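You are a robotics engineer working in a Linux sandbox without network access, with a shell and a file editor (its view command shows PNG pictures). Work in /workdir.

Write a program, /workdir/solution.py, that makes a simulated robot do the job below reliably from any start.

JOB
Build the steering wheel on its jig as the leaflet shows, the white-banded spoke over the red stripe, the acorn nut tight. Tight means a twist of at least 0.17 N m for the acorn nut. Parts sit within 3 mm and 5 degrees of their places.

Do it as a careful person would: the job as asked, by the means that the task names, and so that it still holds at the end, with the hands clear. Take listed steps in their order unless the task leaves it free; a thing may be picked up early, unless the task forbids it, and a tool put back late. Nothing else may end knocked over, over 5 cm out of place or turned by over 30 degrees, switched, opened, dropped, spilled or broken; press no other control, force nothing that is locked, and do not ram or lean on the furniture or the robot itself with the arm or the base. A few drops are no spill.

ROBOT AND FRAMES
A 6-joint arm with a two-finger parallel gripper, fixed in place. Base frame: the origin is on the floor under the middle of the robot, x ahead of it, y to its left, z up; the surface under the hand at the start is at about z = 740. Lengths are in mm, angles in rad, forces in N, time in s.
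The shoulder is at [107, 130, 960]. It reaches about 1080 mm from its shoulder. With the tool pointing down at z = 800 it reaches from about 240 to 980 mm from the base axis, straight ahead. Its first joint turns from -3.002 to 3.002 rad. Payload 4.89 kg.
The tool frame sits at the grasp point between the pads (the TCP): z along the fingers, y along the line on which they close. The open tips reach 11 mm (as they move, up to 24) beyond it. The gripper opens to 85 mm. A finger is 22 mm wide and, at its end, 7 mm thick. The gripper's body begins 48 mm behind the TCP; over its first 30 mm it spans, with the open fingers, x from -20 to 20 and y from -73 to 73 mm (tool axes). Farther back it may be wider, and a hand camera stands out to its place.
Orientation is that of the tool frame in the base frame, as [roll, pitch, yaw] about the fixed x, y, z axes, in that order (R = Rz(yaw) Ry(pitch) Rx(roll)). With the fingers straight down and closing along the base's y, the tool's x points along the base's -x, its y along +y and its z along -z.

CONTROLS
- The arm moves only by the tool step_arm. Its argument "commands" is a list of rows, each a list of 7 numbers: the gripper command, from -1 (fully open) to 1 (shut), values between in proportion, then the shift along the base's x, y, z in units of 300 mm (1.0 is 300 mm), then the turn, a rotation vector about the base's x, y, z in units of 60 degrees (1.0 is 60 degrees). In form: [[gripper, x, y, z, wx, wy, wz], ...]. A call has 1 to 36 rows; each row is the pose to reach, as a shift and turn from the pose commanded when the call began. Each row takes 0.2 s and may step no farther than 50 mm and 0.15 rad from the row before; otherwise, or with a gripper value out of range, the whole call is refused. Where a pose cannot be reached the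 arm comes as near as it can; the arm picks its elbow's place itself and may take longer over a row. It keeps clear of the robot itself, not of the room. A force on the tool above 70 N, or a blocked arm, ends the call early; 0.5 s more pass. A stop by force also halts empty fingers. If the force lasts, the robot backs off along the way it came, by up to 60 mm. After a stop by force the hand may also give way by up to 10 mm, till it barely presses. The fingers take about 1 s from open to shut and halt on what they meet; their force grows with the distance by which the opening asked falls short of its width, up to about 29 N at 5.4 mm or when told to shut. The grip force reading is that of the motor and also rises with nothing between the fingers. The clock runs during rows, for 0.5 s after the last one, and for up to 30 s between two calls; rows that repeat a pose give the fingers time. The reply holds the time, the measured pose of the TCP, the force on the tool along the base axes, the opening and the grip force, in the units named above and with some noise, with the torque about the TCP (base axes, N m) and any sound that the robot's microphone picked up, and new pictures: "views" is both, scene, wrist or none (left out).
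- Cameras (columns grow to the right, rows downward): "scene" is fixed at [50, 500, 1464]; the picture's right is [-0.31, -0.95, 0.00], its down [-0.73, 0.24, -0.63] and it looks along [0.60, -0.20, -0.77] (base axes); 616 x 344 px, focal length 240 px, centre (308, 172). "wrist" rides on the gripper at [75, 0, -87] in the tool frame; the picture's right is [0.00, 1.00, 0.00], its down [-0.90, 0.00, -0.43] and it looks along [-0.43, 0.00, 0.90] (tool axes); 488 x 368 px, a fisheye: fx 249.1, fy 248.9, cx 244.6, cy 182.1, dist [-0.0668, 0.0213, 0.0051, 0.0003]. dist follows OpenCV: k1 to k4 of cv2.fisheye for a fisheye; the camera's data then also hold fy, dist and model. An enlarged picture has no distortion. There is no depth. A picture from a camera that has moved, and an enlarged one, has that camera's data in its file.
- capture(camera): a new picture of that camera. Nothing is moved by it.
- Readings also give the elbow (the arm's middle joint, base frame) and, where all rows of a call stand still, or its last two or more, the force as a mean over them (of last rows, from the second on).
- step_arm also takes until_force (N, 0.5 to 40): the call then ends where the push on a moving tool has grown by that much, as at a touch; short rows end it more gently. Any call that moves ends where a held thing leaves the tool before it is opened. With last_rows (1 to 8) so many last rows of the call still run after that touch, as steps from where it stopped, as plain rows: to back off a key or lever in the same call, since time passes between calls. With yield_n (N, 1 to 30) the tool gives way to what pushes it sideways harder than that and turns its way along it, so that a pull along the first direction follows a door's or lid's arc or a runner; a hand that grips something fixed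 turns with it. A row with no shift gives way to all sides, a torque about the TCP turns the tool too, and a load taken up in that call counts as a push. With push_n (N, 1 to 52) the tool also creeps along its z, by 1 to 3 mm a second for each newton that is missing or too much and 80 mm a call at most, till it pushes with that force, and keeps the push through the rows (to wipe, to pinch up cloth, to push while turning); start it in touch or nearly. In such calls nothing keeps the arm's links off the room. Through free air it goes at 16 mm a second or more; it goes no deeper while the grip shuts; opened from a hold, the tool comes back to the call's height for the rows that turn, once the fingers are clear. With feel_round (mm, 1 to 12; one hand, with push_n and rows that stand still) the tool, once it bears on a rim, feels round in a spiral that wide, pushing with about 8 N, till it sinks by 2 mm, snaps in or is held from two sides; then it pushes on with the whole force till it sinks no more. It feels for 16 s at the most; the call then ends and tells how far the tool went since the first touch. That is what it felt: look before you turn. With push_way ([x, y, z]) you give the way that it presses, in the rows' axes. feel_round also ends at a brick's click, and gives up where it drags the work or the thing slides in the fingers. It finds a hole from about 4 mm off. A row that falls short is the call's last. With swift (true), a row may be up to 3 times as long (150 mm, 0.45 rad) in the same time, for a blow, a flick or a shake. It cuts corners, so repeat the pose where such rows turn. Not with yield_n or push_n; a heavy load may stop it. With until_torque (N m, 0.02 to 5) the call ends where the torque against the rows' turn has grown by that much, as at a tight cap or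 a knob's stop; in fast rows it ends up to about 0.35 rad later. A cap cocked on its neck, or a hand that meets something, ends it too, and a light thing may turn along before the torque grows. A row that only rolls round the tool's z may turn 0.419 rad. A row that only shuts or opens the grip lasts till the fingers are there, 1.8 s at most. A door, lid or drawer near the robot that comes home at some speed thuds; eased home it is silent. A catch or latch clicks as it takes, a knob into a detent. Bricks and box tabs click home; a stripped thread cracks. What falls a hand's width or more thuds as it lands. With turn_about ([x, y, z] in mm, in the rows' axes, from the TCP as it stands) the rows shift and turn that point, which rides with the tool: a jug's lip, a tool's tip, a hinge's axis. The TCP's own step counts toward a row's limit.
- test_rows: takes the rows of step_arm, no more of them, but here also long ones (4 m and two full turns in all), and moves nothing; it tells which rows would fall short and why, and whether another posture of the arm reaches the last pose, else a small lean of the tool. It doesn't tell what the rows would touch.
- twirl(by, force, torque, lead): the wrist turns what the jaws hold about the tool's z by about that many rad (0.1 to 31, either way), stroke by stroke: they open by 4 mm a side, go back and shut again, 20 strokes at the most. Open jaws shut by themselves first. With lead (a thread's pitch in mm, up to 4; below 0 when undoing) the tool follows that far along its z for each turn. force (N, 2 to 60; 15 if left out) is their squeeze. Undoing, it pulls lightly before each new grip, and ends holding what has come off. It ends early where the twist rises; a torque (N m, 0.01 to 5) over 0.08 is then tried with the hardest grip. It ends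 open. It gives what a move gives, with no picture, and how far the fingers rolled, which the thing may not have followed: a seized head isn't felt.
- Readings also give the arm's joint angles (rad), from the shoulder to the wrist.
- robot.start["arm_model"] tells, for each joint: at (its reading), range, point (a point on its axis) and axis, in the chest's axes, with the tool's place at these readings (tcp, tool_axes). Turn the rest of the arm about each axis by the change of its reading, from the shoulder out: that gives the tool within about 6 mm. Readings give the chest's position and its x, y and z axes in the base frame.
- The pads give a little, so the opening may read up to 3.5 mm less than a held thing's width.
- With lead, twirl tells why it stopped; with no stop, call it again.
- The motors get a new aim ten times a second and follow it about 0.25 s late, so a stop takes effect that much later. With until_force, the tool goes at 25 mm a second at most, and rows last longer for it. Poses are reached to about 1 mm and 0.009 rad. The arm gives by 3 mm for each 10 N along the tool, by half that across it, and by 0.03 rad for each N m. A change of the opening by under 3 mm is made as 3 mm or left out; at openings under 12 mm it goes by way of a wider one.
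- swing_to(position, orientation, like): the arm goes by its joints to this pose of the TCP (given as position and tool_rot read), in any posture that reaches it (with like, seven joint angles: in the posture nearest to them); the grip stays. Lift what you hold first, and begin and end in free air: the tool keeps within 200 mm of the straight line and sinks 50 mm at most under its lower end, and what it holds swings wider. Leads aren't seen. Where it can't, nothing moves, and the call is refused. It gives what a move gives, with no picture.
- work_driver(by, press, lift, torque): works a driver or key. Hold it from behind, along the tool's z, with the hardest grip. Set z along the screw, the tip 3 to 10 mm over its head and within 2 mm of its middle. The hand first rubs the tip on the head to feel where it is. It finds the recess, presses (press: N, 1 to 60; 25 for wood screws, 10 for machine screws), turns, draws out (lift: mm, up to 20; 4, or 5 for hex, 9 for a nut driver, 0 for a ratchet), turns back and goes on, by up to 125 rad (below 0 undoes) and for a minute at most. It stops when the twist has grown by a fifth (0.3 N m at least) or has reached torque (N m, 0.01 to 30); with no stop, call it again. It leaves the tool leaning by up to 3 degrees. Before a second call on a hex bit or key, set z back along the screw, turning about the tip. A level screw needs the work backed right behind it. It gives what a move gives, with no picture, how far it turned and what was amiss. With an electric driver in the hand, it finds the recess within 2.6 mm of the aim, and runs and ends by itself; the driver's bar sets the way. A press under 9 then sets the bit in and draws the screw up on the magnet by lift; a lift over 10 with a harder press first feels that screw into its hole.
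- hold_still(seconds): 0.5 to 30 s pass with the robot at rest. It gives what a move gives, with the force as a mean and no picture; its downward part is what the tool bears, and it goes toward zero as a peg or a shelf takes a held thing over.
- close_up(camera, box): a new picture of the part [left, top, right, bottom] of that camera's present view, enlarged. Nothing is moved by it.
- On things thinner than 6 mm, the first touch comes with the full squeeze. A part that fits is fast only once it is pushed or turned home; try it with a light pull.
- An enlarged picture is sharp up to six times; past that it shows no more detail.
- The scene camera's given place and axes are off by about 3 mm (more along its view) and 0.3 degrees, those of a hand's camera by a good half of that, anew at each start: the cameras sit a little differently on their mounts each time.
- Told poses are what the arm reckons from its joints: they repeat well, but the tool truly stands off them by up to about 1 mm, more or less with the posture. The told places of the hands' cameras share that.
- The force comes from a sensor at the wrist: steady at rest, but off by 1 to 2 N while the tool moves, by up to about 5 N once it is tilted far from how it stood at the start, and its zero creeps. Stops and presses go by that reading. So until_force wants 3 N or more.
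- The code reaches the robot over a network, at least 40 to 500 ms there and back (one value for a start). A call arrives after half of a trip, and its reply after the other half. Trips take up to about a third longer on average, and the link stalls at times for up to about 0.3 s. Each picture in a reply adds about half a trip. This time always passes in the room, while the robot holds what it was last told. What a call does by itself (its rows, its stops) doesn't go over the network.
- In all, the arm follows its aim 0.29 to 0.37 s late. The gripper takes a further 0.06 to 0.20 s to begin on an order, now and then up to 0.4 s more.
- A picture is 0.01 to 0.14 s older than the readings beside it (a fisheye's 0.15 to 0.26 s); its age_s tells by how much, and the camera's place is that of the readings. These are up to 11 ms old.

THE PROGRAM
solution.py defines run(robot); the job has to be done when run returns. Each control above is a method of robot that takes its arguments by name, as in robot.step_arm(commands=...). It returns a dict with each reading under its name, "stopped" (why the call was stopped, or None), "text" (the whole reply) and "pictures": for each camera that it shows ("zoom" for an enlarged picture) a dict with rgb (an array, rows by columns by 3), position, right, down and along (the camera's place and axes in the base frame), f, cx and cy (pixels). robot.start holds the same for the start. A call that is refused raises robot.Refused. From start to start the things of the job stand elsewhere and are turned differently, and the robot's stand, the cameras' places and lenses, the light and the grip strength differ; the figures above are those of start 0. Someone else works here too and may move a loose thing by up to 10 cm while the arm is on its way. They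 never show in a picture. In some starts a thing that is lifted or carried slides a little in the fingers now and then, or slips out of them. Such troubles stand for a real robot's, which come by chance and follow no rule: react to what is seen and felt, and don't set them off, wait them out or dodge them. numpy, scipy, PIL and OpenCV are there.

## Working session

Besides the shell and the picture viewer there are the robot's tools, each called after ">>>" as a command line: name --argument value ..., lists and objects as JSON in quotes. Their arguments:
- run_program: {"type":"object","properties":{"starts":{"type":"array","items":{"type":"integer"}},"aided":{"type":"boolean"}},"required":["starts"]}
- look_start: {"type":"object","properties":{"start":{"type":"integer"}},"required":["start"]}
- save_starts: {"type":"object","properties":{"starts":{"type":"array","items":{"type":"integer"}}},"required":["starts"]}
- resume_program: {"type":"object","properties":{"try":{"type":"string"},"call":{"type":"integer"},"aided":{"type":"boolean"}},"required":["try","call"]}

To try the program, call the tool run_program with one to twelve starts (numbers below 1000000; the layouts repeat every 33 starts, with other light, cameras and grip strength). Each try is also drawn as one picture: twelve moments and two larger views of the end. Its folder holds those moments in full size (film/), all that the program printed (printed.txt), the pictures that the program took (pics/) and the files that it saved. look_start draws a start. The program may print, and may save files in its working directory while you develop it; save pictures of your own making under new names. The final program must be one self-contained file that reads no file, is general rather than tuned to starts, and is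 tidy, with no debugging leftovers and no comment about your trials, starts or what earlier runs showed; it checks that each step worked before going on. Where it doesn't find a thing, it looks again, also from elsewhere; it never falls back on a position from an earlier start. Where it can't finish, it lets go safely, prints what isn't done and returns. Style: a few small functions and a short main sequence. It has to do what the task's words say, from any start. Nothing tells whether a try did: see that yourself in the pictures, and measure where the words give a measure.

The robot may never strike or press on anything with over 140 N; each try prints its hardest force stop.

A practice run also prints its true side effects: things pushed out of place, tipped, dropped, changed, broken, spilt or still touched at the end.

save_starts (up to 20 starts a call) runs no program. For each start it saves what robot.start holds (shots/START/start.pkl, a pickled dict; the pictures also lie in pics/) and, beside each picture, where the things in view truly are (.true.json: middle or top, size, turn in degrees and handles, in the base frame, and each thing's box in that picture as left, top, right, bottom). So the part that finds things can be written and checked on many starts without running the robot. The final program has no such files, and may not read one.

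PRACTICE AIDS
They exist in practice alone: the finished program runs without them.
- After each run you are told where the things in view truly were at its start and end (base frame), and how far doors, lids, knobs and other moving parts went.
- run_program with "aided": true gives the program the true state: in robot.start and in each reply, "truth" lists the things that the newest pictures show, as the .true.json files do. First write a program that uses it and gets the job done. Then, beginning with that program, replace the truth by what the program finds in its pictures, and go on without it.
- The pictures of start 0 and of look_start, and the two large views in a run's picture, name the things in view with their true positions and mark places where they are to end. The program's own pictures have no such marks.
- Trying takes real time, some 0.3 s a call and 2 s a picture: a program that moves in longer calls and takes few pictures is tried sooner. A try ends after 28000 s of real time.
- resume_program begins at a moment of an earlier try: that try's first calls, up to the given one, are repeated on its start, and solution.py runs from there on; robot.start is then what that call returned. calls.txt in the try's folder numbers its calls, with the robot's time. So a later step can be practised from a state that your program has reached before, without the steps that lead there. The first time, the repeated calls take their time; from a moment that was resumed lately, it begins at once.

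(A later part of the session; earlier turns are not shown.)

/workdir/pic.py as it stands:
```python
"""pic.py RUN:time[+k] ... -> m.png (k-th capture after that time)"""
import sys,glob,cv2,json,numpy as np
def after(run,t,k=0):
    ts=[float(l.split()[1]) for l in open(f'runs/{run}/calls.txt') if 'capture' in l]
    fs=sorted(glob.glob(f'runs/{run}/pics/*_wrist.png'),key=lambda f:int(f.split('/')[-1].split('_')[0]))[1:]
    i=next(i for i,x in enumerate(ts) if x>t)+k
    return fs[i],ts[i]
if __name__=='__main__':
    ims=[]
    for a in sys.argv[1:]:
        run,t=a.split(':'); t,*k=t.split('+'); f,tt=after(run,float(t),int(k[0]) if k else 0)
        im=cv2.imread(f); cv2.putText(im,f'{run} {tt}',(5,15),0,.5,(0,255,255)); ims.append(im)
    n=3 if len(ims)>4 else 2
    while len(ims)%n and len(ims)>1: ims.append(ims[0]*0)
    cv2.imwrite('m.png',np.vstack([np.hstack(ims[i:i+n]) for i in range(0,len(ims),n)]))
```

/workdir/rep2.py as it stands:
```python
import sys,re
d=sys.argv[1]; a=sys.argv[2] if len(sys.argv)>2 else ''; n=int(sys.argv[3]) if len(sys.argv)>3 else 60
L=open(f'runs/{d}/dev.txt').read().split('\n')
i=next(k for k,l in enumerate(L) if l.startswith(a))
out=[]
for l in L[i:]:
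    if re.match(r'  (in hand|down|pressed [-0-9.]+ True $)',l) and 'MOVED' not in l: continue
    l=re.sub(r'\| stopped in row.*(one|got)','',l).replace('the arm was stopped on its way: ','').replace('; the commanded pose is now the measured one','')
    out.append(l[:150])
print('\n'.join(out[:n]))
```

```bash
cd /workdir && python rep2.py 026_start12 'hub plate' 260 | tail -n +110 | cut -c1-130 | head -120
```

```text
 approach hub plate (-101 -208 0d) set_down [ 0. -0. 28.] 54 seen 0.77 9.00 
 approach spoke (-5 -215 137d) set_down [ 9. -3. 28.] 36 seen 0.80 1.97 
 approach hub plate (-100 -209 -0d) set_down [ 0. -0. 28.] 54 seen 0.79 9.00 
 approach spoke (-5 -215 138d) set_down [ 9. -3. 28.] 36 seen 0.74 2.13 
 approach hub plate (-100 -208 -0d) set_down [ 0. -0. 28.] 54 seen 0.76 9.00 
  TROUBLE the part to take next could not be made out | None (-100 -208 -30d) 88 1501.0
  COUNT 14 []
  changed [0.23, 0.1, 0.04, 0.08, 0.02, 0.02, 0.01, 0.02, 0.02, 0.04]
  CHECK felloe (114 0 0d)
 approach hub plate (-101 -209 -0d) set_down [-0.  0. 28.] 54 seen 0.86 9.00 
 approach spoke (-5 -215 138d) set_down [ 9. -3. 28.] 36 seen 0.93 1.18 
 approach hub plate (-100 -208 -1d) set_down [ 0. -0. 28.] 54 seen 0.83 9.00 
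 approach spoke (-5 -215 138d) set_down [ 9. -3. 28.] 36 seen 0.78 1.72 
 approach hub plate (-100 -209 -0d) set_down [ 0. -0. 28.] 54 seen 0.78 9.00 
 approach spoke (-5 -216 138d) set_down [ 9. -3. 28.] 36 seen 0.75 1.93 
 approach hub plate (-100 -209 -0d) set_down [ 0. -0. 28.] 54 seen 0.75 9.00 
  TROUBLE the part to take next could not be made out | None (-100 -208 -30d) 88 1614.8
  COUNT 14 []
  changed [0.21, 0.07, 0.03, 0.06, 0.04, 0.01, 0.01, 0.02, 0.03, 0.01]
  CHECK felloe (114 0 0d)
 approach hub plate (-101 -209 -0d) set_down [-0.  0. 28.] 54 seen 0.88 9.00 
 approach spoke (-5 -215 138d) set_down [ 9. -3. 28.] 36 seen 0.92 1.14 
 approach hub plate (-101 -208 0d) set_down [ 0. -0. 28.] 54 seen 0.77 9.00 
 approach spoke (-5 -216 137d) set_down [ 9. -3. 28.] 36 seen 0.81 1.88 
 approach hub plate (-100 -209 -0d) set_down [ 0. -0. 28.] 54 seen 0.80 9.00 
 approach spoke (-5 -216 137d) set_down [ 9. -3. 28.] 36 seen 0.82 1.86 
 approach hub plate (-100 -209 0d) set_down [ 0. -0. 28.] 54 seen 0.78 9.00 
  TROUBLE the part to take next could not be made out | None (-101 -208 -30d) 88 1728.5
  COUNT 14 []
  changed [0.25, 0.12, 0.06, 0.06, 0.04, 0.01, 0.01, 0.01, 0.03, 0.04]
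  CHECK felloe (114 0 0d)
 approach hub plate (-101 -209 -0d) set_down [-0.  0. 28.] 54 seen 0.81 9.00 
 approach spoke (-5 -215 138d) set_down [ 9. -3. 28.] 36 seen 0.93 1.13 
 approach hub plate (-101 -208 -0d) set_down [ 0. -0. 28.] 54 seen 0.78 9.00 
 approach spoke (-5 -216 137d) set_down [ 9. -3. 28.] 36 seen 0.83 2.02 
 approach hub plate (-100 -208 -0d) set_down [ 0. -0. 28.] 54 seen 0.77 9.00 
 approach spoke (-5 -216 138d) set_down [ 9. -3. 28.] 36 seen 0.78 1.91 
 approach hub plate (-100 -209 0d) set_down [ 0. -0. 28.] 54 seen 0.79 9.00 
  TROUBLE the part to take next could not be made out | None (-101 -208 -30d) 88 1842.4
  COUNT 14 []
  changed [0.24, 0.11, 0.05, 0.06, 0.08, 0.01, 0.02, 0.01, 0.04, 0.04]
  CHECK felloe (114 0 0d)
 approach hub plate (-101 -209 0d) set_down [-0.  0. 28.] 54 seen 0.96 9.00 
 approach spoke (-5 -215 138d) set_down [ 9. -3. 28.] 36 seen 0.94 1.08 
 approach hub plate (-101 -208 -0d) set_down [ 0. -0. 28.] 54 seen 0.80 9.00 
 approach spoke (-5 -215 137d) set_down [ 9. -3. 28.] 36 seen 0.88 2.01 
 approach hub plate (-100 -209 -0d) set_down [ 0. -0. 28.] 54 seen 0.74 9.00 
 approach spoke (-5 -216 137d) set_down [ 9. -3. 28.] 36 seen 0.80 1.99 
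 approach hub plate (-100 -209 0d) set_down [ 0. -0. 28.] 54 seen 0.75 9.00 
  TROUBLE the part to take next could not be made out | None (-100 -209 -30d) 88 1956.2
  COUNT 14 []
  changed [0.15, 0.06, 0.03, 0.07, 0.03, 0.01, 0.01, 0.01, 0.04, 0.01]
  CHECK felloe (114 0 0d)
 approach hub plate (-101 -209 -0d) set_down [-0.  0. 28.] 54 seen 0.89 9.00 
 approach spoke (-5 -215 138d) set_down [ 9. -3. 28.] 36 seen 0.93 1.15 
 approach hub plate (-101 -208 0d) set_down [ 0. -0. 28.] 54 seen 0.79 9.00 
 approach spoke (-5 -215 138d) set_down [ 9. -3. 28.] 36 seen 0.82 1.66 
 approach hub plate (-100 -208 0d) set_down [ 0. -0. 28.] 54 seen 0.74 9.00 
 approach spoke (-5 -215 137d) set_down [ 9. -3. 28.] 36 seen 0.74 2.11 
 approach hub plate (-100 -209 -0d) set_down [ 0. -0. 28.] 54 seen 0.74 9.00 
  TROUBLE the part to take next could not be made out | None (-99 -209 -30d) 88 2070.0
  COUNT 14 []
  changed [0.13, 0.05, 0.05, 0.08, 0.06, 0.01, 0.02, 0.01, 0.04, 0.02]
 approach hub plate (-101 -209 0d) set_down [-0.  0. 28.] 54 seen 0.87 9.00 
 approach spoke (-5 -215 138d) set_down [ 9. -3. 28.] 36 seen 0.94 1.22 
 approach hub plate (-100 -208 0d) set_down [ 0. -0. 28.] 54 seen 0.84 9.00 
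 approach spoke (-5 -215 137d) set_down [ 9. -3. 28.] 36 seen 0.82 1.95 
 approach hub plate (-100 -209 0d) set_down [ 0. -0. 28.] 54 seen 0.77 9.00 
 approach spoke (-5 -216 137d) set_down [ 9. -3. 28.] 36 seen 0.83 1.81 
 approach hub plate (-100 -208 0d) set_down [ 0. -0. 28.] 54 seen 0.73 9.00 
  TROUBLE the part to take next could not be made out | None (-101 -209 -30d) 87 2167.6
  COUNT 14 []
  changed [0.2, 0.12, 0.05, 0.07, 0.07, 0.02, 0.01, 0.02, 0.04, 0.04]
  CHECK felloe (114 0 0d)
 approach hub plate (-101 -209 -0d) set_down [-0.  0. 28.] 54 seen 0.90 9.00 
 approach spoke (-5 -215 137d) set_down [ 9. -3. 28.] 36 seen 0.94 1.21 
 approach hub plate (-101 -208 -0d) set_down [ 0. -0. 28.] 54 seen 0.79 9.00 
 approach spoke (-5 -216 137d) set_down [ 9. -3. 28.] 36 seen 0.79 1.77 
 approach hub plate (-100 -208 -0d) set_down [ 0. -0. 28.] 54 seen 0.76 9.00 
 approach spoke (-5 -215 137d) set_down [ 9. -3. 28.] 36 seen 0.77 2.12 
 approach hub plate (-100 -209 -1d) set_down [ 0. -0. 28.] 54 seen 0.77 9.00 
  TROUBLE the part to take next could not be made out | None (-100 -209 -31d) 88 2281.5
  COUNT 14 []
  changed [0.18, 0.06, 0.02, 0.06, 0.01, 0.01, 0.01, 0.01, 0.02, 0.01]
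  CHECK felloe (114 0 0d)
 approach hub plate (-100 -209 0d) set_down [-0.  0. 28.] 54 seen 0.94 9.00 
 approach spoke (-5 -215 138d) set_down [ 9. -3. 28.] 36 seen 0.93 1.14 
 approach hub plate (-101 -208 1d) set_down [ 0. -0. 28.] 54 seen 0.80 9.00 
 approach spoke (-5 -216 137d) set_down [ 9. -3. 28.] 36 seen 0.72 2.01 
 approach hub plate (-100 -209 0d) set_down [ 0. -0. 28.] 54 seen 0.77 9.00 
 approach spoke (-5 -216 137d) set_down [ 9. -3. 28.] 36 seen 0.83 2.09 
 approach hub plate (-100 -209 -0d) set_down [ 0. -0. 28.] 54 seen 0.75 9.00 
  TROUBLE the part to take next could not be made out | None (-100 -208 -30d) 89 2394.6
  COUNT 14 []
  changed [0.25, 0.12, 0.05, 0.1, 0.02, 0.02, 0.03, 0.01, 0.04, 0.04]
  CHECK felloe (114 0 0d)
 approach hub plate (-101 -209 0d) set_down [-0.  0. 28.] 54 seen 0.88 9.00 
 approach spoke (-5 -215 138d) set_down [ 9. -3. 28.] 36 seen 0.94 1.10 
 approach hub plate (-101 -208 0d) set_down [ 0. -0. 28.] 54 seen 0.76 9.00 
 approach spoke (-4 -215 138d) set_down [ 9. -3. 28.] 36 seen 0.80 2.07 
 approach hub plate (-100 -209 1d) set_down [ 0. -0. 28.] 54 seen 0.77 9.00 
 approach spoke (-5 -215 138d) set_down [ 9. -3. 28.] 36 seen 0.79 1.92 
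 approach hub plate (-100 -208 -1d) set_down [ 0. -0. 28.] 54 seen 0.80 9.00 
  TROUBLE the part to take next could not be made out | None (-101 -208 -31d) 88 2508.2
  COUNT 14 []
  changed [0.21, 0.14, 0.13, 0.12, 0.1, 0.04, 0.12, 0.06, 0.08, 0.07]
  CHECK felloe (114 0 0d)
 approach hub plate (-101 -209 -0d) set_down [-0.  0. 28.] 54 seen 0.90 9.00 
 approach spoke (-5 -215 137d) set_down [ 9. -3. 28.] 36 seen 0.94 1.24 
 approach hub plate (-101 -209 0d) set_down [ 0. -0. 28.] 54 seen 0.80 9.00 
 approach spoke (-5 -216 137d) set_down [ 9. -3. 28.] 36 seen 0.79 1.97 
 approach hub plate (-100 -209 -0d) set_down [ 0. -0. 28.] 54 seen 0.75 9.00 
 approach spoke (-5 -215 137d) set_down [ 9. -3. 28.] 36 seen 0.79 2.02 
 approach hub plate (-100 -209 0d) set_down [ 0. -0. 28.] 54 seen 0.79 9.00 
  TROUBLE the part to take next could not be made out | None (-100 -209 -30d) 88 2621.9
  COUNT 14 []
  changed [0.22, 0.07, 0.04, 0.1, 0.04, 0.03, 0.02, 0.02, 0.03, 0.02]
  CHECK felloe (114 0 0d)
 approach hub plate (-101 -209 -0d) set_down [-0.  0. 28.] 54 seen 0.91 9.00 
 approach spoke (-5 -215 138d) set_down [ 9. -3. 28.] 36 seen 0.93 1.13 
```

```bash
cd /workdir && python rep2.py 026_start1 'acorn nut' 90 | grep -v "changed\|COUNT\|STRAY look\|pressed"; python rep2.py 026_start7 'acorn nut' 90 | grep -v "changed\|COUNT\|STRAY look\|pressed"; grep -n STOPPED runs/026_start1/dev.txt
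```

```text
acorn nut 1402.8
 approach acorn nut (217 -28 -6d) set_down [-4.  2. 27.] 42 seen 0.69 9.00 
 approach acorn nut (216 -28 -10d) set_down [-4.  2. 27.] 42 seen 0.90 9.00 
  gripped 23.9 3.5 [0.7, -0.3, 0.5] 1417.3 
  set down at (180 -160 -10d) 
 approach acorn nut (180 -160 -10d) insert [-0. -0. 25.] 42 seen 0.90 9.00 
 approach acorn nut (180 -160 -11d) insert [-0. -0. 25.] 42 seen 0.93 9.00 
  gripped 23.9 2.1 [0.2, 0.7, -0.3] 1439.7 
  TROUBLE INJECTED drop | None (40 -35 146d) 108 1444.6
 approach acorn nut (180 -162 4d) insert [-0. -0. 25.] 42 seen 0.42 9.00 
 approach acorn nut (181 -165 -64d) set_down [-0. -0. 25.] 42 seen 0.44 9.00 tipped
  gripped 30.7 1.4 [-0.2, 0.9, -0.3] 1478.9 
  set down at (80 -240 -121d) 
 approach acorn nut (80 -240 -121d) turn_over [ 8. -0. 27.] 40 seen 0.44 9.00 tipped
 approach acorn nut (76 -240 -134d) set_down [-0. -0. 25.] 42 seen 0.56 9.00 tipped
 approach acorn nut (76 -240 -131d) set_down [-0. -0. 25.] 42 seen 0.48 9.00 tipped
  gripped 30.4 1.1 [0.2, -0.5, -0.2] 1512.6 
  set down at (80 -240 57d) 
 approach acorn nut (80 -240 57d) turn_over [ 8. -0. 27.] 40 seen 0.48 9.00 tipped
 approach acorn nut (83 -240 56d) turn_over [ 8. -0. 27.] 40 seen 0.64 9.00 tipped
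  gripped 27.6 9.5 [1.4, 0.4, -0.5] 1541.6 
  TURN over acorn nut (83 -240 56d)
 approach acorn nut (81 -246 -5d) insert [ 0. -0. 25.] 42 seen 0.94 9.00 
 approach acorn nut (81 -245 -5d) insert [ 0. -0. 25.] 42 seen 0.88 9.00 
  gripped 23.9 1.1 [0.2, 1.1, 0.0] 1583.0 
  TROUBLE INJECTED drop | None (18 -54 160d) 107 1587.9
 approach acorn nut (88 -194 21d) insert [-0.  0. 25.] 42 seen 0.80 9.00 
 approach acorn nut (88 -194 -33d) insert [-0. -0. 25.] 42 seen 0.88 9.00 
  gripped 23.9 2.3 [0.0, -0.1, -0.3] 1622.1 
  TROUBLE INJECTED drop | None (21 -48 140d) 108 1626.6
 approach acorn nut (14 -200 -6d) insert [-0. -0. 25.] 42 seen 0.51 9.00 
 approach acorn nut (12 -202 -157d) set_down [ 0. -0. 25.] 42 seen 0.54 9.00 tipped
 approach acorn nut (12 -202 -144d) set_down [ 0. -0. 25.] 42 seen 0.45 9.00 tipped
  gripped 29.4 2.6 [-0.5, 0.7, -0.9] 1664.1 
  set down at (20 -240 -173d) 
 approach acorn nut (20 -240 -173d) turn_over [ 8.  0. 27.] 40 seen 0.45 9.00 tipped
 approach acorn nut (18 -242 175d) set_down [-0. -0. 25.] 42 seen 0.45 9.00 tipped
 approach acorn nut (19 -242 175d) set_down [-0. -0. 25.] 42 seen 0.32 9.00 tipped
  gripped 30.1 1.9 [0.3, 0.1, 0.4] 1695.3 
  set down at (20 -240 -157d) 
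 approach acorn nut (20 -240 -157d) turn_over [ 8.  0. 27.] 40 seen 0.32 9.00 tipped
 approach acorn nut (16 -238 -159d) turn_over [ 8.  0. 27.] 40 seen 0.53 9.00 tipped
  gripped 27.6 8.7 [1.1, -0.6, -0.2] 1719.5 
  TURN over acorn nut (16 -238 -159d)
 approach acorn nut (27 -233 20d) insert [ 0. -0. 25.] 42 seen 0.57 9.00 
 approach acorn nut (28 -233 22d) insert [ 0. -0. 25.] 42 seen 0.87 9.00 
  gripped 23.9 0.9 [0.1, 0.1, -0.1] 1756.7 
  TROUBLE INJECTED drop | None (1 0 147d) 108 1762.6
  STRAY acorn nut (3 -75 0d) 13 GAP
  gripped 27.6 8.2 [1.0, -0.3, -0.3] 1808.2 
  set down at (0 -240 -90d) 
 approach acorn nut (0 -240 -90d) insert [ 0. -0. 25.] 42 seen - 
 approach acorn nut (1 -238 -27d) insert [-0. -0. 25.] 42 seen 0.92 9.00 
  gripped 23.9 1.6 [0.2, 0.2, 0.4] 1842.5 
  TROUBLE INJECTED drop | None (-0 0 148d) 108 1847.9
  STRAY acorn nut (-5 -88 0d) 20 GAP
  gripped 27.9 8.5 [0.7, 0.2, 0.1] 1894.3 
  set down at (0 -240 -90d) 
  CHECK felloe (-57 -99 -120d)
 approach acorn nut (0 -240 -90d) insert [-0.  0. 25.] 42 seen - 
 approach acorn nut (-0 -244 91d) set_down [-0. -0. 25.] 42 seen 0.52 9.00 tipped
  gripped 30.7 2.3 [-0.1, -0.4, 1.5] 1957.2 
  set down at (0 -240 5d) 
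 approach acorn nut (0 -240 5d) turn_over [ 8.  0. 27.] 40 seen 0.52 9.00 tipped
 approach acorn nut (4 -243 2d) turn_over [ 8.  0. 27.] 40 seen 0.62 9.00 tipped
  gripped 27.6 9.1 [-0.1, 0.9, 0.1] 1982.6 
  TURN over acorn nut (4 -243 2d)
 approach acorn nut (-3 -245 -0d) insert [ 0. -0. 25.] 42 seen 0.50 9.00 
 approach acorn nut (-2 -244 2d) insert [ 0. -0. 25.] 42 seen 0.94 9.00 
  gripped 23.9 1.5 [0.0, 0.6, -0.5] 2022.2 
  TROUBLE INJECTED drop | None (-1 -47 160d) 108 2027.2
 approach acorn nut (0 -247 -1d) insert [-0. -0. 25.] 42 seen 0.50 9.00 
 approach acorn nut (1 -254 -43d) set_down [-0. -0. 25.] 42 seen 0.43 9.00 tipped
 approach acorn nut (1 -254 -42d) set_down [-0. -0. 25.] 42 seen 0.51 9.00 tipped
acorn nut 1203.6
 approach acorn nut (216 -351 -0d) set_down [ 0.  8. 28.] 42 seen 0.79 9.00 
 approach acorn nut (214 -351 0d) set_down [ 0.  8. 28.] 42 seen 0.79 9.00 
  gripped 24.0 5.0 [-1.1, 0.7, 0.3] 1217.9 
  set down at (140 -280 0d) 
 approach acorn nut (140 -280 0d) insert [ 0. -0. 25.] 42 seen 0.79 9.00 
 approach acorn nut (141 -281 4d) insert [ 0. -0. 25.] 42 seen 0.64 9.00 
  gripped 24.0 1.8 [0.1, 0.1, 0.5] 1237.5 
  TROUBLE INJECTED drop | None (6 -13 147d) 108 1243.9
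  STRAY acorn nut (-18 -78 -0d) 13 GAP
  gripped 27.5 8.0 [0.4, 0.6, 0.7] 1287.1 
  set down at (0 -240 -90d) 
  CHECK felloe (114 0 -0d)
 approach acorn nut (0 -240 -90d) insert [-0.  0. 25.] 42 seen - 
 approach acorn nut (0 -247 -88d) set_down [ 0. -0. 25.] 42 seen 0.54 9.00 tipped
 approach acorn nut (-0 -247 -88d) set_down [ 0. -0. 25.] 42 seen 0.42 9.00 tipped
  gripped 30.4 1.7 [-0.6, 0.6, 1.2] 1337.1 
  set down at (0 -240 -174d) 
 approach acorn nut (0 -240 -174d) turn_over [ 8.  0. 27.] 40 seen 0.42 9.00 tipped
 approach acorn nut (-3 -242 -177d) turn_over [ 8.  0. 27.] 40 seen 0.55 9.00 tipped
  gripped 27.5 8.5 [1.1, 2.4, -0.4] 1363.7 
  TURN over acorn nut (-3 -242 -177d)
 approach acorn nut (3 -243 1d) insert [ 0. -0. 25.] 42 seen 0.61 9.00 
 approach acorn nut (3 -242 4d) insert [ 0. -0. 25.] 42 seen 0.88 9.00 
  gripped 24.0 1.8 [-0.3, 0.4, 0.9] 1397.7 
  TROUBLE INJECTED drop | None (1 -80 165d) 98 1401.9
  CHECK felloe (114 0 -0d)
  CHECK felloe (-114 -0 180d)
  CHECK felloe (-57 -99 -120d)
 approach acorn nut (17 -252 -20d) insert [-0. -0. 25.] 42 seen 0.58 9.00 
 approach acorn nut (12 -254 -159d) turn_over [ 8.  0. 27.] 40 seen 0.43 9.00 tipped
 approach acorn nut (11 -254 178d) turn_over [ 8.  0. 27.] 40 seen 0.56 9.00 tipped
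  gripped 27.5 9.8 [1.4, 2.9, -0.7] 1484.2 
  TURN over acorn nut (11 -254 178d)
 approach acorn nut (16 -255 4d) insert [ 0. -0. 25.] 42 seen 0.62 9.00 
 approach acorn nut (16 -255 -1d) insert [ 0. -0. 25.] 42 seen 0.79 9.00 
  gripped 24.0 1.6 [0.1, 0.3, 0.4] 1519.1 
  TROUBLE INJECTED drop | None (2 -46 153d) 107 1523.3
 approach acorn nut (-23 -226 -28d) insert [-0. -0. 25.] 42 seen 0.60 9.00 
 approach acorn nut (-21 -228 9d) turn_over [ 8. -0. 27.] 40 seen 0.51 9.00 tipped
 approach acorn nut (-21 -228 17d) turn_over [ 8. -0. 27.] 40 seen 0.66 9.00 tipped
  gripped 28.1 8.8 [-1.9, 0.1, 1.9] 1559.8 
  TURN over acorn nut (-21 -228 17d)
 approach acorn nut (-26 -230 15d) insert [-0. -0. 25.] 42 seen 0.71 9.00 
 approach acorn nut (-26 -230 18d) insert [-0. -0. 25.] 42 seen 0.84 9.00 
  gripped 24.0 1.8 [-0.1, 0.8, 0.9] 1596.7 
  TROUBLE INJECTED drop | None (-7 -57 148d) 108 1600.7
  CHECK felloe (114 0 -0d)
 approach acorn nut (42 -225 20d) insert [ 0. -0. 25.] 42 seen 0.58 9.00 
 approach acorn nut (36 -219 133d) set_down [-0.  0. 25.] 42 seen 0.66 9.00 tipped
  gripped 29.9 1.0 [0.6, 0.7, 1.3] 1647.0 
  set down at (40 -240 -170d) 
 approach acorn nut (40 -240 -170d) turn_over [ 8.  0. 27.] 40 seen 0.66 9.00 tipped
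 approach acorn nut (38 -244 -172d) turn_over [ 8. -0. 27.] 40 seen 0.47 9.00 tipped
  gripped 27.5 9.0 [2.0, 2.4, -0.4] 1677.4 
  TURN over acorn nut (38 -244 -172d)
 approach acorn nut (43 -244 6d) insert [ 0. -0. 25.] 42 seen 0.73 9.00 
 approach acorn nut (43 -243 9d) insert [ 0. -0. 25.] 42 seen 0.76 9.00 
  gripped 24.0 0.9 [0.4, 0.4, 1.5] 1711.6 
  TROUBLE INJECTED drop | None (7 -40 154d) 107 1716.0
  STRAY acorn nut (22 -120 -0d) 46 
  gripped 27.5 1.9 [-0.2, 0.8, 0.1] 1753.8 
  set down at (80 -220 -0d) 
  CHECK felloe (114 0 -0d)
 approach acorn nut (80 -220 -0d) insert [ 0. -0. 25.] 42 seen - 
 approach acorn nut (77 -218 25d) insert [ 0. -0. 25.] 42 seen 0.72 9.00 
 approach acorn nut (78 -217 24d) insert [ 0. -0. 25.] 42 seen 0.68 9.00 
  gripped 24.0 0.9 [-0.7, 0.1, 0.6] 1801.9 
  TROUBLE INJECTED drop | None (13 -37 166d) 107 1808.3
  STRAY acorn nut (17 -73 -0d) 10 GAP
  gripped 26.0 8.7 [-0.4, 0.6, 0.8] 1852.5 
  set down at (0 -240 -90d) 
191:  STOPPED stopped in row 6: the force on the tool passed its limit at 70 N (the readings are from af 1169.8
341:  STOPPED stopped in row 3: it sank and bears again, or is held from two sides; the commanded pose i 2145.7
```

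```bash
cd /workdir && sed -n 165,215p runs/026_start1/dev.txt | cut -c1-150; python pic.py 026_start1:1120 026_start1:1120+1 026_start1:1120+2 026_start1:1172
```

```text
  gripped 34.1 5.4 [-0.2, -2.0, 5.1] 989.7 
  set down at (120 -240 0d) 
  TROUBLE the hub plate is not in the fingers | None (120 -240 135d) 85 993.4
  COUNT 13 ['hub plate']
  STRAY look [(0.69, 'hub plate', '(104 -170 0d)'), (0.69, 'hub plate', '(106 -170 0d)'), (0.69, 'hub plate', '(102 -168 0d)')] 1013.2
  pressed 16.8 True HIGH
  STRAY hub plate (104 -170 0d) 17 
  gripped 35.6 5.2 [-1.4, -0.9, 3.0] 1037.1 
  set down at (120 -240 0d) 
  changed [0.1, 0.01, 0.01, 0.02, 0.04, 0.03, 0.0, 0.01, 0.0, 0.01, 0.35, 0.36]
  CHECK felloe (57 -99 -60d)
  pressed 3.0 True HIGH
  WORKED in [ 0.  -0.8 -0.1] [-1.4, -1.7, 2.5] None
  pressed 2.8 True HIGH
  WORKED in [ 0.  -0.5 -0.1] [-1.4, -0.9, 3.4] None
  pressed 2.7 True HIGH
  WORKED in [ 0.  -1.  -0.2] [-2.6, -1.4, 5.5] None
  pressed 2.8 True HIGH
  TROUBLE the felloe does not go home | None (57 -99 30d) 67 1105.6
  set down at (-20 -240 83d) 
  COUNT 14 []
  changed [0.11, 0.03, 0.02, 0.02, 0.07, 0.02, 0.0, 0.0, 0.01, 0.02, 0.54]
  CHECK spoke (52 -91 -60d)
  pressed 3.5 True HIGH
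  TROUBLE the spoke does not go home | None (57 -99 120d) 62 1160.4
  set down at (40 -320 157d) 
  STOPPED stopped in row 6: the force on the tool passed its limit at 70 N (the readings are from af 1169.8
  COUNT 14 []
  changed [0.1, 0.01, 0.02, 0.03, 0.04, 0.03, 0.02, 0.0, 0.01, 0.01]
 approach spoke (49 -325 156d) insert [ 9. -0. 26.] 36 seen 0.74 0.48 
 approach spoke (48 -324 157d) insert [ 9. -0. 26.] 36 seen 0.87 2.16 
  gripped 18.0 1.8 [-0.4, -0.3, -0.4] 1211.9 
  in hand [ 0.1 -0.2 -0. ] [-0.  0.  0.] 0.68 
  in hand [0.  0.3 0. ] [ 0.  0. -2.] 0.75 0.70 
  down [ 0.2 -0.2  8. ] True
  in hand [0.1 0.  0.1] [0. 0. 2.] 0.75 
  pressed -0.0 True 
 approach felloe (-18 -240 82d) insert [-0.  0. 25.] 50 seen 0.64 0.45 
 approach felloe (-19 -239 82d) insert [-0.  0. 25.] 50 seen 0.69 0.34 
  gripped 32.5 1.6 [-0.9, -0.4, 0.3] 1255.8 
  in hand [0.  0.3 0. ] [0. 0. 1.] 0.76 
  in hand [-0.  -0.1  0. ] [-0. -0. -1.] 0.63 
  down [ 0.3 -0.1  7.7] True
  in hand [0.4 0.2 0. ] [-0. -0. -3.] 0.72 
  pressed 0.4 True 
 approach hub plate (126 -247 0d) insert [-0. -0. 28.] 54 seen 0.68 9.00 
 approach hub plate (126 -247 1d) insert [-0. -0. 28.] 54 seen 0.68 9.00 
  gripped 35.6 4.4 [-0.6, -0.3, 2.0] 1302.5 
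  in hand [ 0.8 -0.5  0. ] [ 0.  0. -0.] 0.54 
  TROUBLE INJECTED drop | None (76 -148 149d) 92 1306.4
  COUNT 14 []
```

View /workdir/m.png

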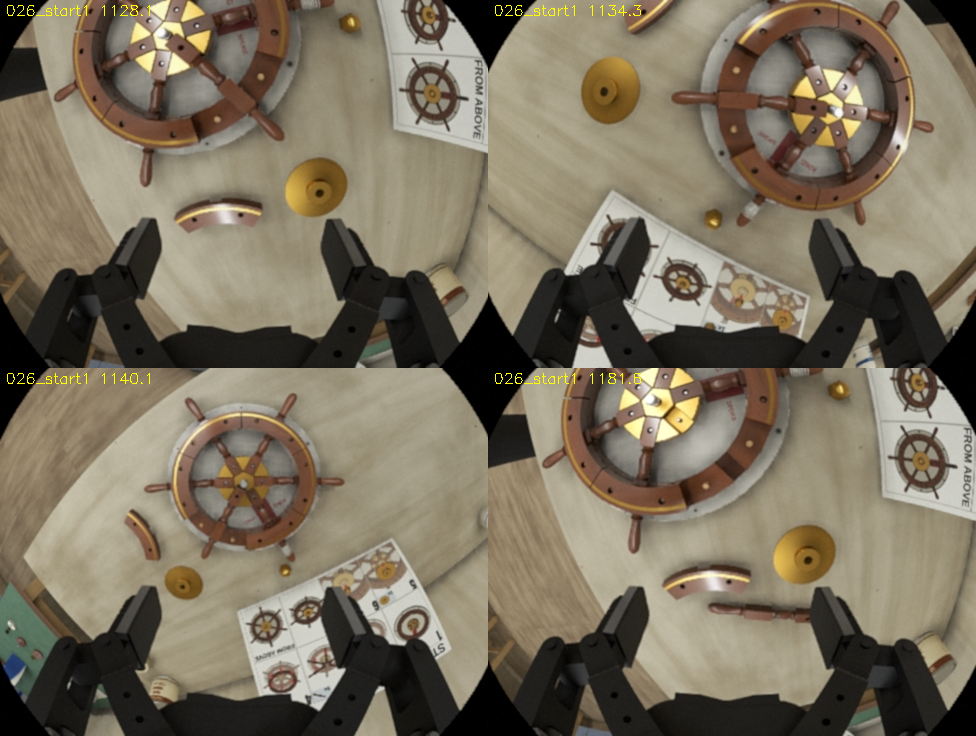

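```bash
cd /workdir && awk '$2>1150 && $2<1182' runs/026_start1/calls.txt | cut -c1-200; cat runs/026_start1/printed.txt | head; grep -h "STOPPED" runs/02[2-6]*/dev.txt | grep -v "sank\|bears" | cut -c1-100 | sort | uniq -c | sort -rn | head -20
```

```text
509 1151.1 s step_arm
510 1153.1 s step_arm
511 1154.4 s step_arm
512 1156.6 s step_arm
513 1158.5 s step_arm
514 1160.4 s step_arm
515 1161.9 s step_arm
516 1167.8 s step_arm
517 1169.8 s step_arm
518 1171.3 s step_arm
519 1173.8 s step_arm
520 1175.3 s step_arm
521 1176.6 s step_arm
522 1181.3 s step_arm
523 1181.6 s capture
      9   STOPPED stopped in row 2: the force on the tool passed its limit at 74 N (the readings are from af
      7   STOPPED stopped in row 3: the force on the tool passed its limit at 79 N (the readings are from af
      3   STOPPED stopped in row 3: the force on the tool passed its limit at 88 N (the readings are from af
      3   STOPPED stopped in row 2: the force on the tool passed its limit at 80 N (the readings are from af
      3   STOPPED stopped in row 2: the force on the tool passed its limit at 79 N (the readings are from af
      2   STOPPED stopped in row 3: the force on the tool passed its limit at 95 N (the readings are from af
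      2   STOPPED stopped in row 3: the force on the tool passed its limit at 90 N (the readings are from af
      2   STOPPED stopped in row 2: the force on the tool passed its limit at 78 N (the readings are from af
      2   STOPPED stopped in row 2: the force on the tool passed its limit at 72 N (the readings are from af
      2   STOPPED stopped in row 2: the force on the tool passed its limit at 70 N (the readings are from af
      1   STOPPED stopped in row 6: the force on the tool passed its limit at 70 N (the readings are from af
      1   STOPPED stopped in row 3: the force on the tool passed its limit at 99 N (the readings are from af
      1   STOPPED stopped in row 3: the force on the tool passed its limit at 98 N (the readings are from af
      1   STOPPED stopped in row 3: the force on the tool passed its limit at 93 N (the readings are from af
      1   STOPPED stopped in row 3: the force on the tool passed its limit at 92 N (the readings are from af
      1   STOPPED stopped in row 3: the force on the tool passed its limit at 87 N (the readings are from af
      1   STOPPED stopped in row 3: the force on the tool passed its limit at 80 N (the readings are from af
      1   STOPPED stopped in row 3: the force on the tool passed its limit at 70 N (the readings are from af
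      1   STOPPED stopped in row 3: the force on the tool passed its limit at 102 N (the readings are from a
      1   STOPPED stopped in row 3: the force on the tool passed its limit at 101 N (the readings are from a
```

```bash
cd /workdir && cat > solution.py <<'E'
def run(robot):
    s = robot.start
    print(s['position'], s['tool_rot'], s['contact_force'], s['wrist_torque'], s['gripper_width'])
    robot.capture(camera='wrist'); robot.capture(camera='scene')
    for k in range(11):
        s = robot.step_arm(commands=[[1, 0, 0, -4 / 300, 0, 0, 0]] * 2, until_force=4)
        print(s['position'], s['contact_force'], s['wrist_torque'], s['gripper_width'], s['stopped'])
        if s['stopped']: break
    robot.capture(camera='wrist')
E
```

```text
(no output)
```

>>> resume_program --try "026_start1" --call 516

```text
start 1: the program ran to its end; ended at 1175 s after 7 calls; force stops 0; side effects: wh spoke5 is still touched; picture: runs/027_start1/film.png
truly, at the start (base frame, mm): king spoke middle [409.0, 355.0, 749.0], turned 124.0 degrees; wheel spoke middle [449.0, 442.0, 749.0], turned 126.0 degrees; wheel spoke middle [608.0, 526.0, 749.0], turned -45.0 degrees; wheel spoke middle [541.0, 531.0, 749.0], turned 137.0 degrees; wheel spoke middle [458.0, 197.0, 749.0], turned -62.0 degrees; wheel spoke middle [230.0, 514.0, 749.0], turned 154.0 degrees; rim felloe middle [607.0, 46.0, 749.0], turned -118.0 degrees; rim felloe middle [1068.0, 93.0, 749.0], turned -71.0 degrees; rim felloe middle [734.0, 45.0, 749.0], turned 48.0 degrees; rim felloe middle [808.0, -146.0, 749.0], turned -143.0 degrees; rim felloe middle [812.0, 110.0, 749.0], turned 67.0 degrees; rim felloe middle [944.0, -43.0, 749.0], turned 114.0 degrees; hub plate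 middle [968.0, 192.0, 748.0], turned 131.0 degrees; acorn nut middle [789.0, 396.0, 753.0], turned 157.0 degrees
truly, at the end (base frame, mm): king spoke middle [691.0, 337.0, 769.0], turned 45.0 degrees; wheel spoke middle [590.0, 364.0, 769.0], turned 105.0 degrees; wheel spoke middle [644.0, 162.0, 769.0], turned -75.0 degrees; wheel spoke middle [543.0, 189.0, 769.0], turned -135.0 degrees; wheel spoke middle [515.0, 290.0, 769.0], turned 165.0 degrees; wheel spoke middle [883.0, 62.0, 749.0], turned -157.0 degrees; rim felloe middle [693.0, 339.0, 778.0], turned 45.0 degrees; rim felloe middle [776.0, 75.0, 749.0], turned 127.0 degrees; rim felloe middle [513.0, 291.0, 778.0], turned 165.0 degrees; rim felloe middle [541.0, 186.0, 778.0], turned -135.0 degrees; rim felloe middle [589.0, 367.0, 778.0], turned 105.0 degrees; rim felloe middle [645.0, 159.0, 778.0], turned -75.0 degrees; hub plate middle [880.0, 178.0, 748.0], turned -173.0 degrees; acorn nut middle [789.0, 396.0, 753.0], turned 157.0 degrees; masking tape middle [1218.0, 44.0, 758.0], turned -31.0 degrees
[863.0, 60.4, 795.1] [-3.131, 0.0, 0.377] [-0.6, 0.6, -1.0] [-0.11, -0.04, -0.01] 18.0
[863.4, 60.2, 791.8] [-0.5, 0.2, -0.3] [-0.05, -0.03, 0.01] 18.0 None
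[863.4, 60.1, 787.7] [-0.2, 0.0, -0.3] [-0.02, 0.0, 0.02] 18.0 None
[863.4, 60.2, 784.4] [0.6, -0.1, 2.0] [-0.05, 0.16, 0.0] 18.0 None
[863.2, 60.3, 782.1] [-1.2, 0.4, 4.7] [-0.04, -0.09, -0.01] 0.0 stopped in row 2: the force on the tool changed by as much as was asked; the commanded pose now lies on the row's line, as far along as the tool got
```

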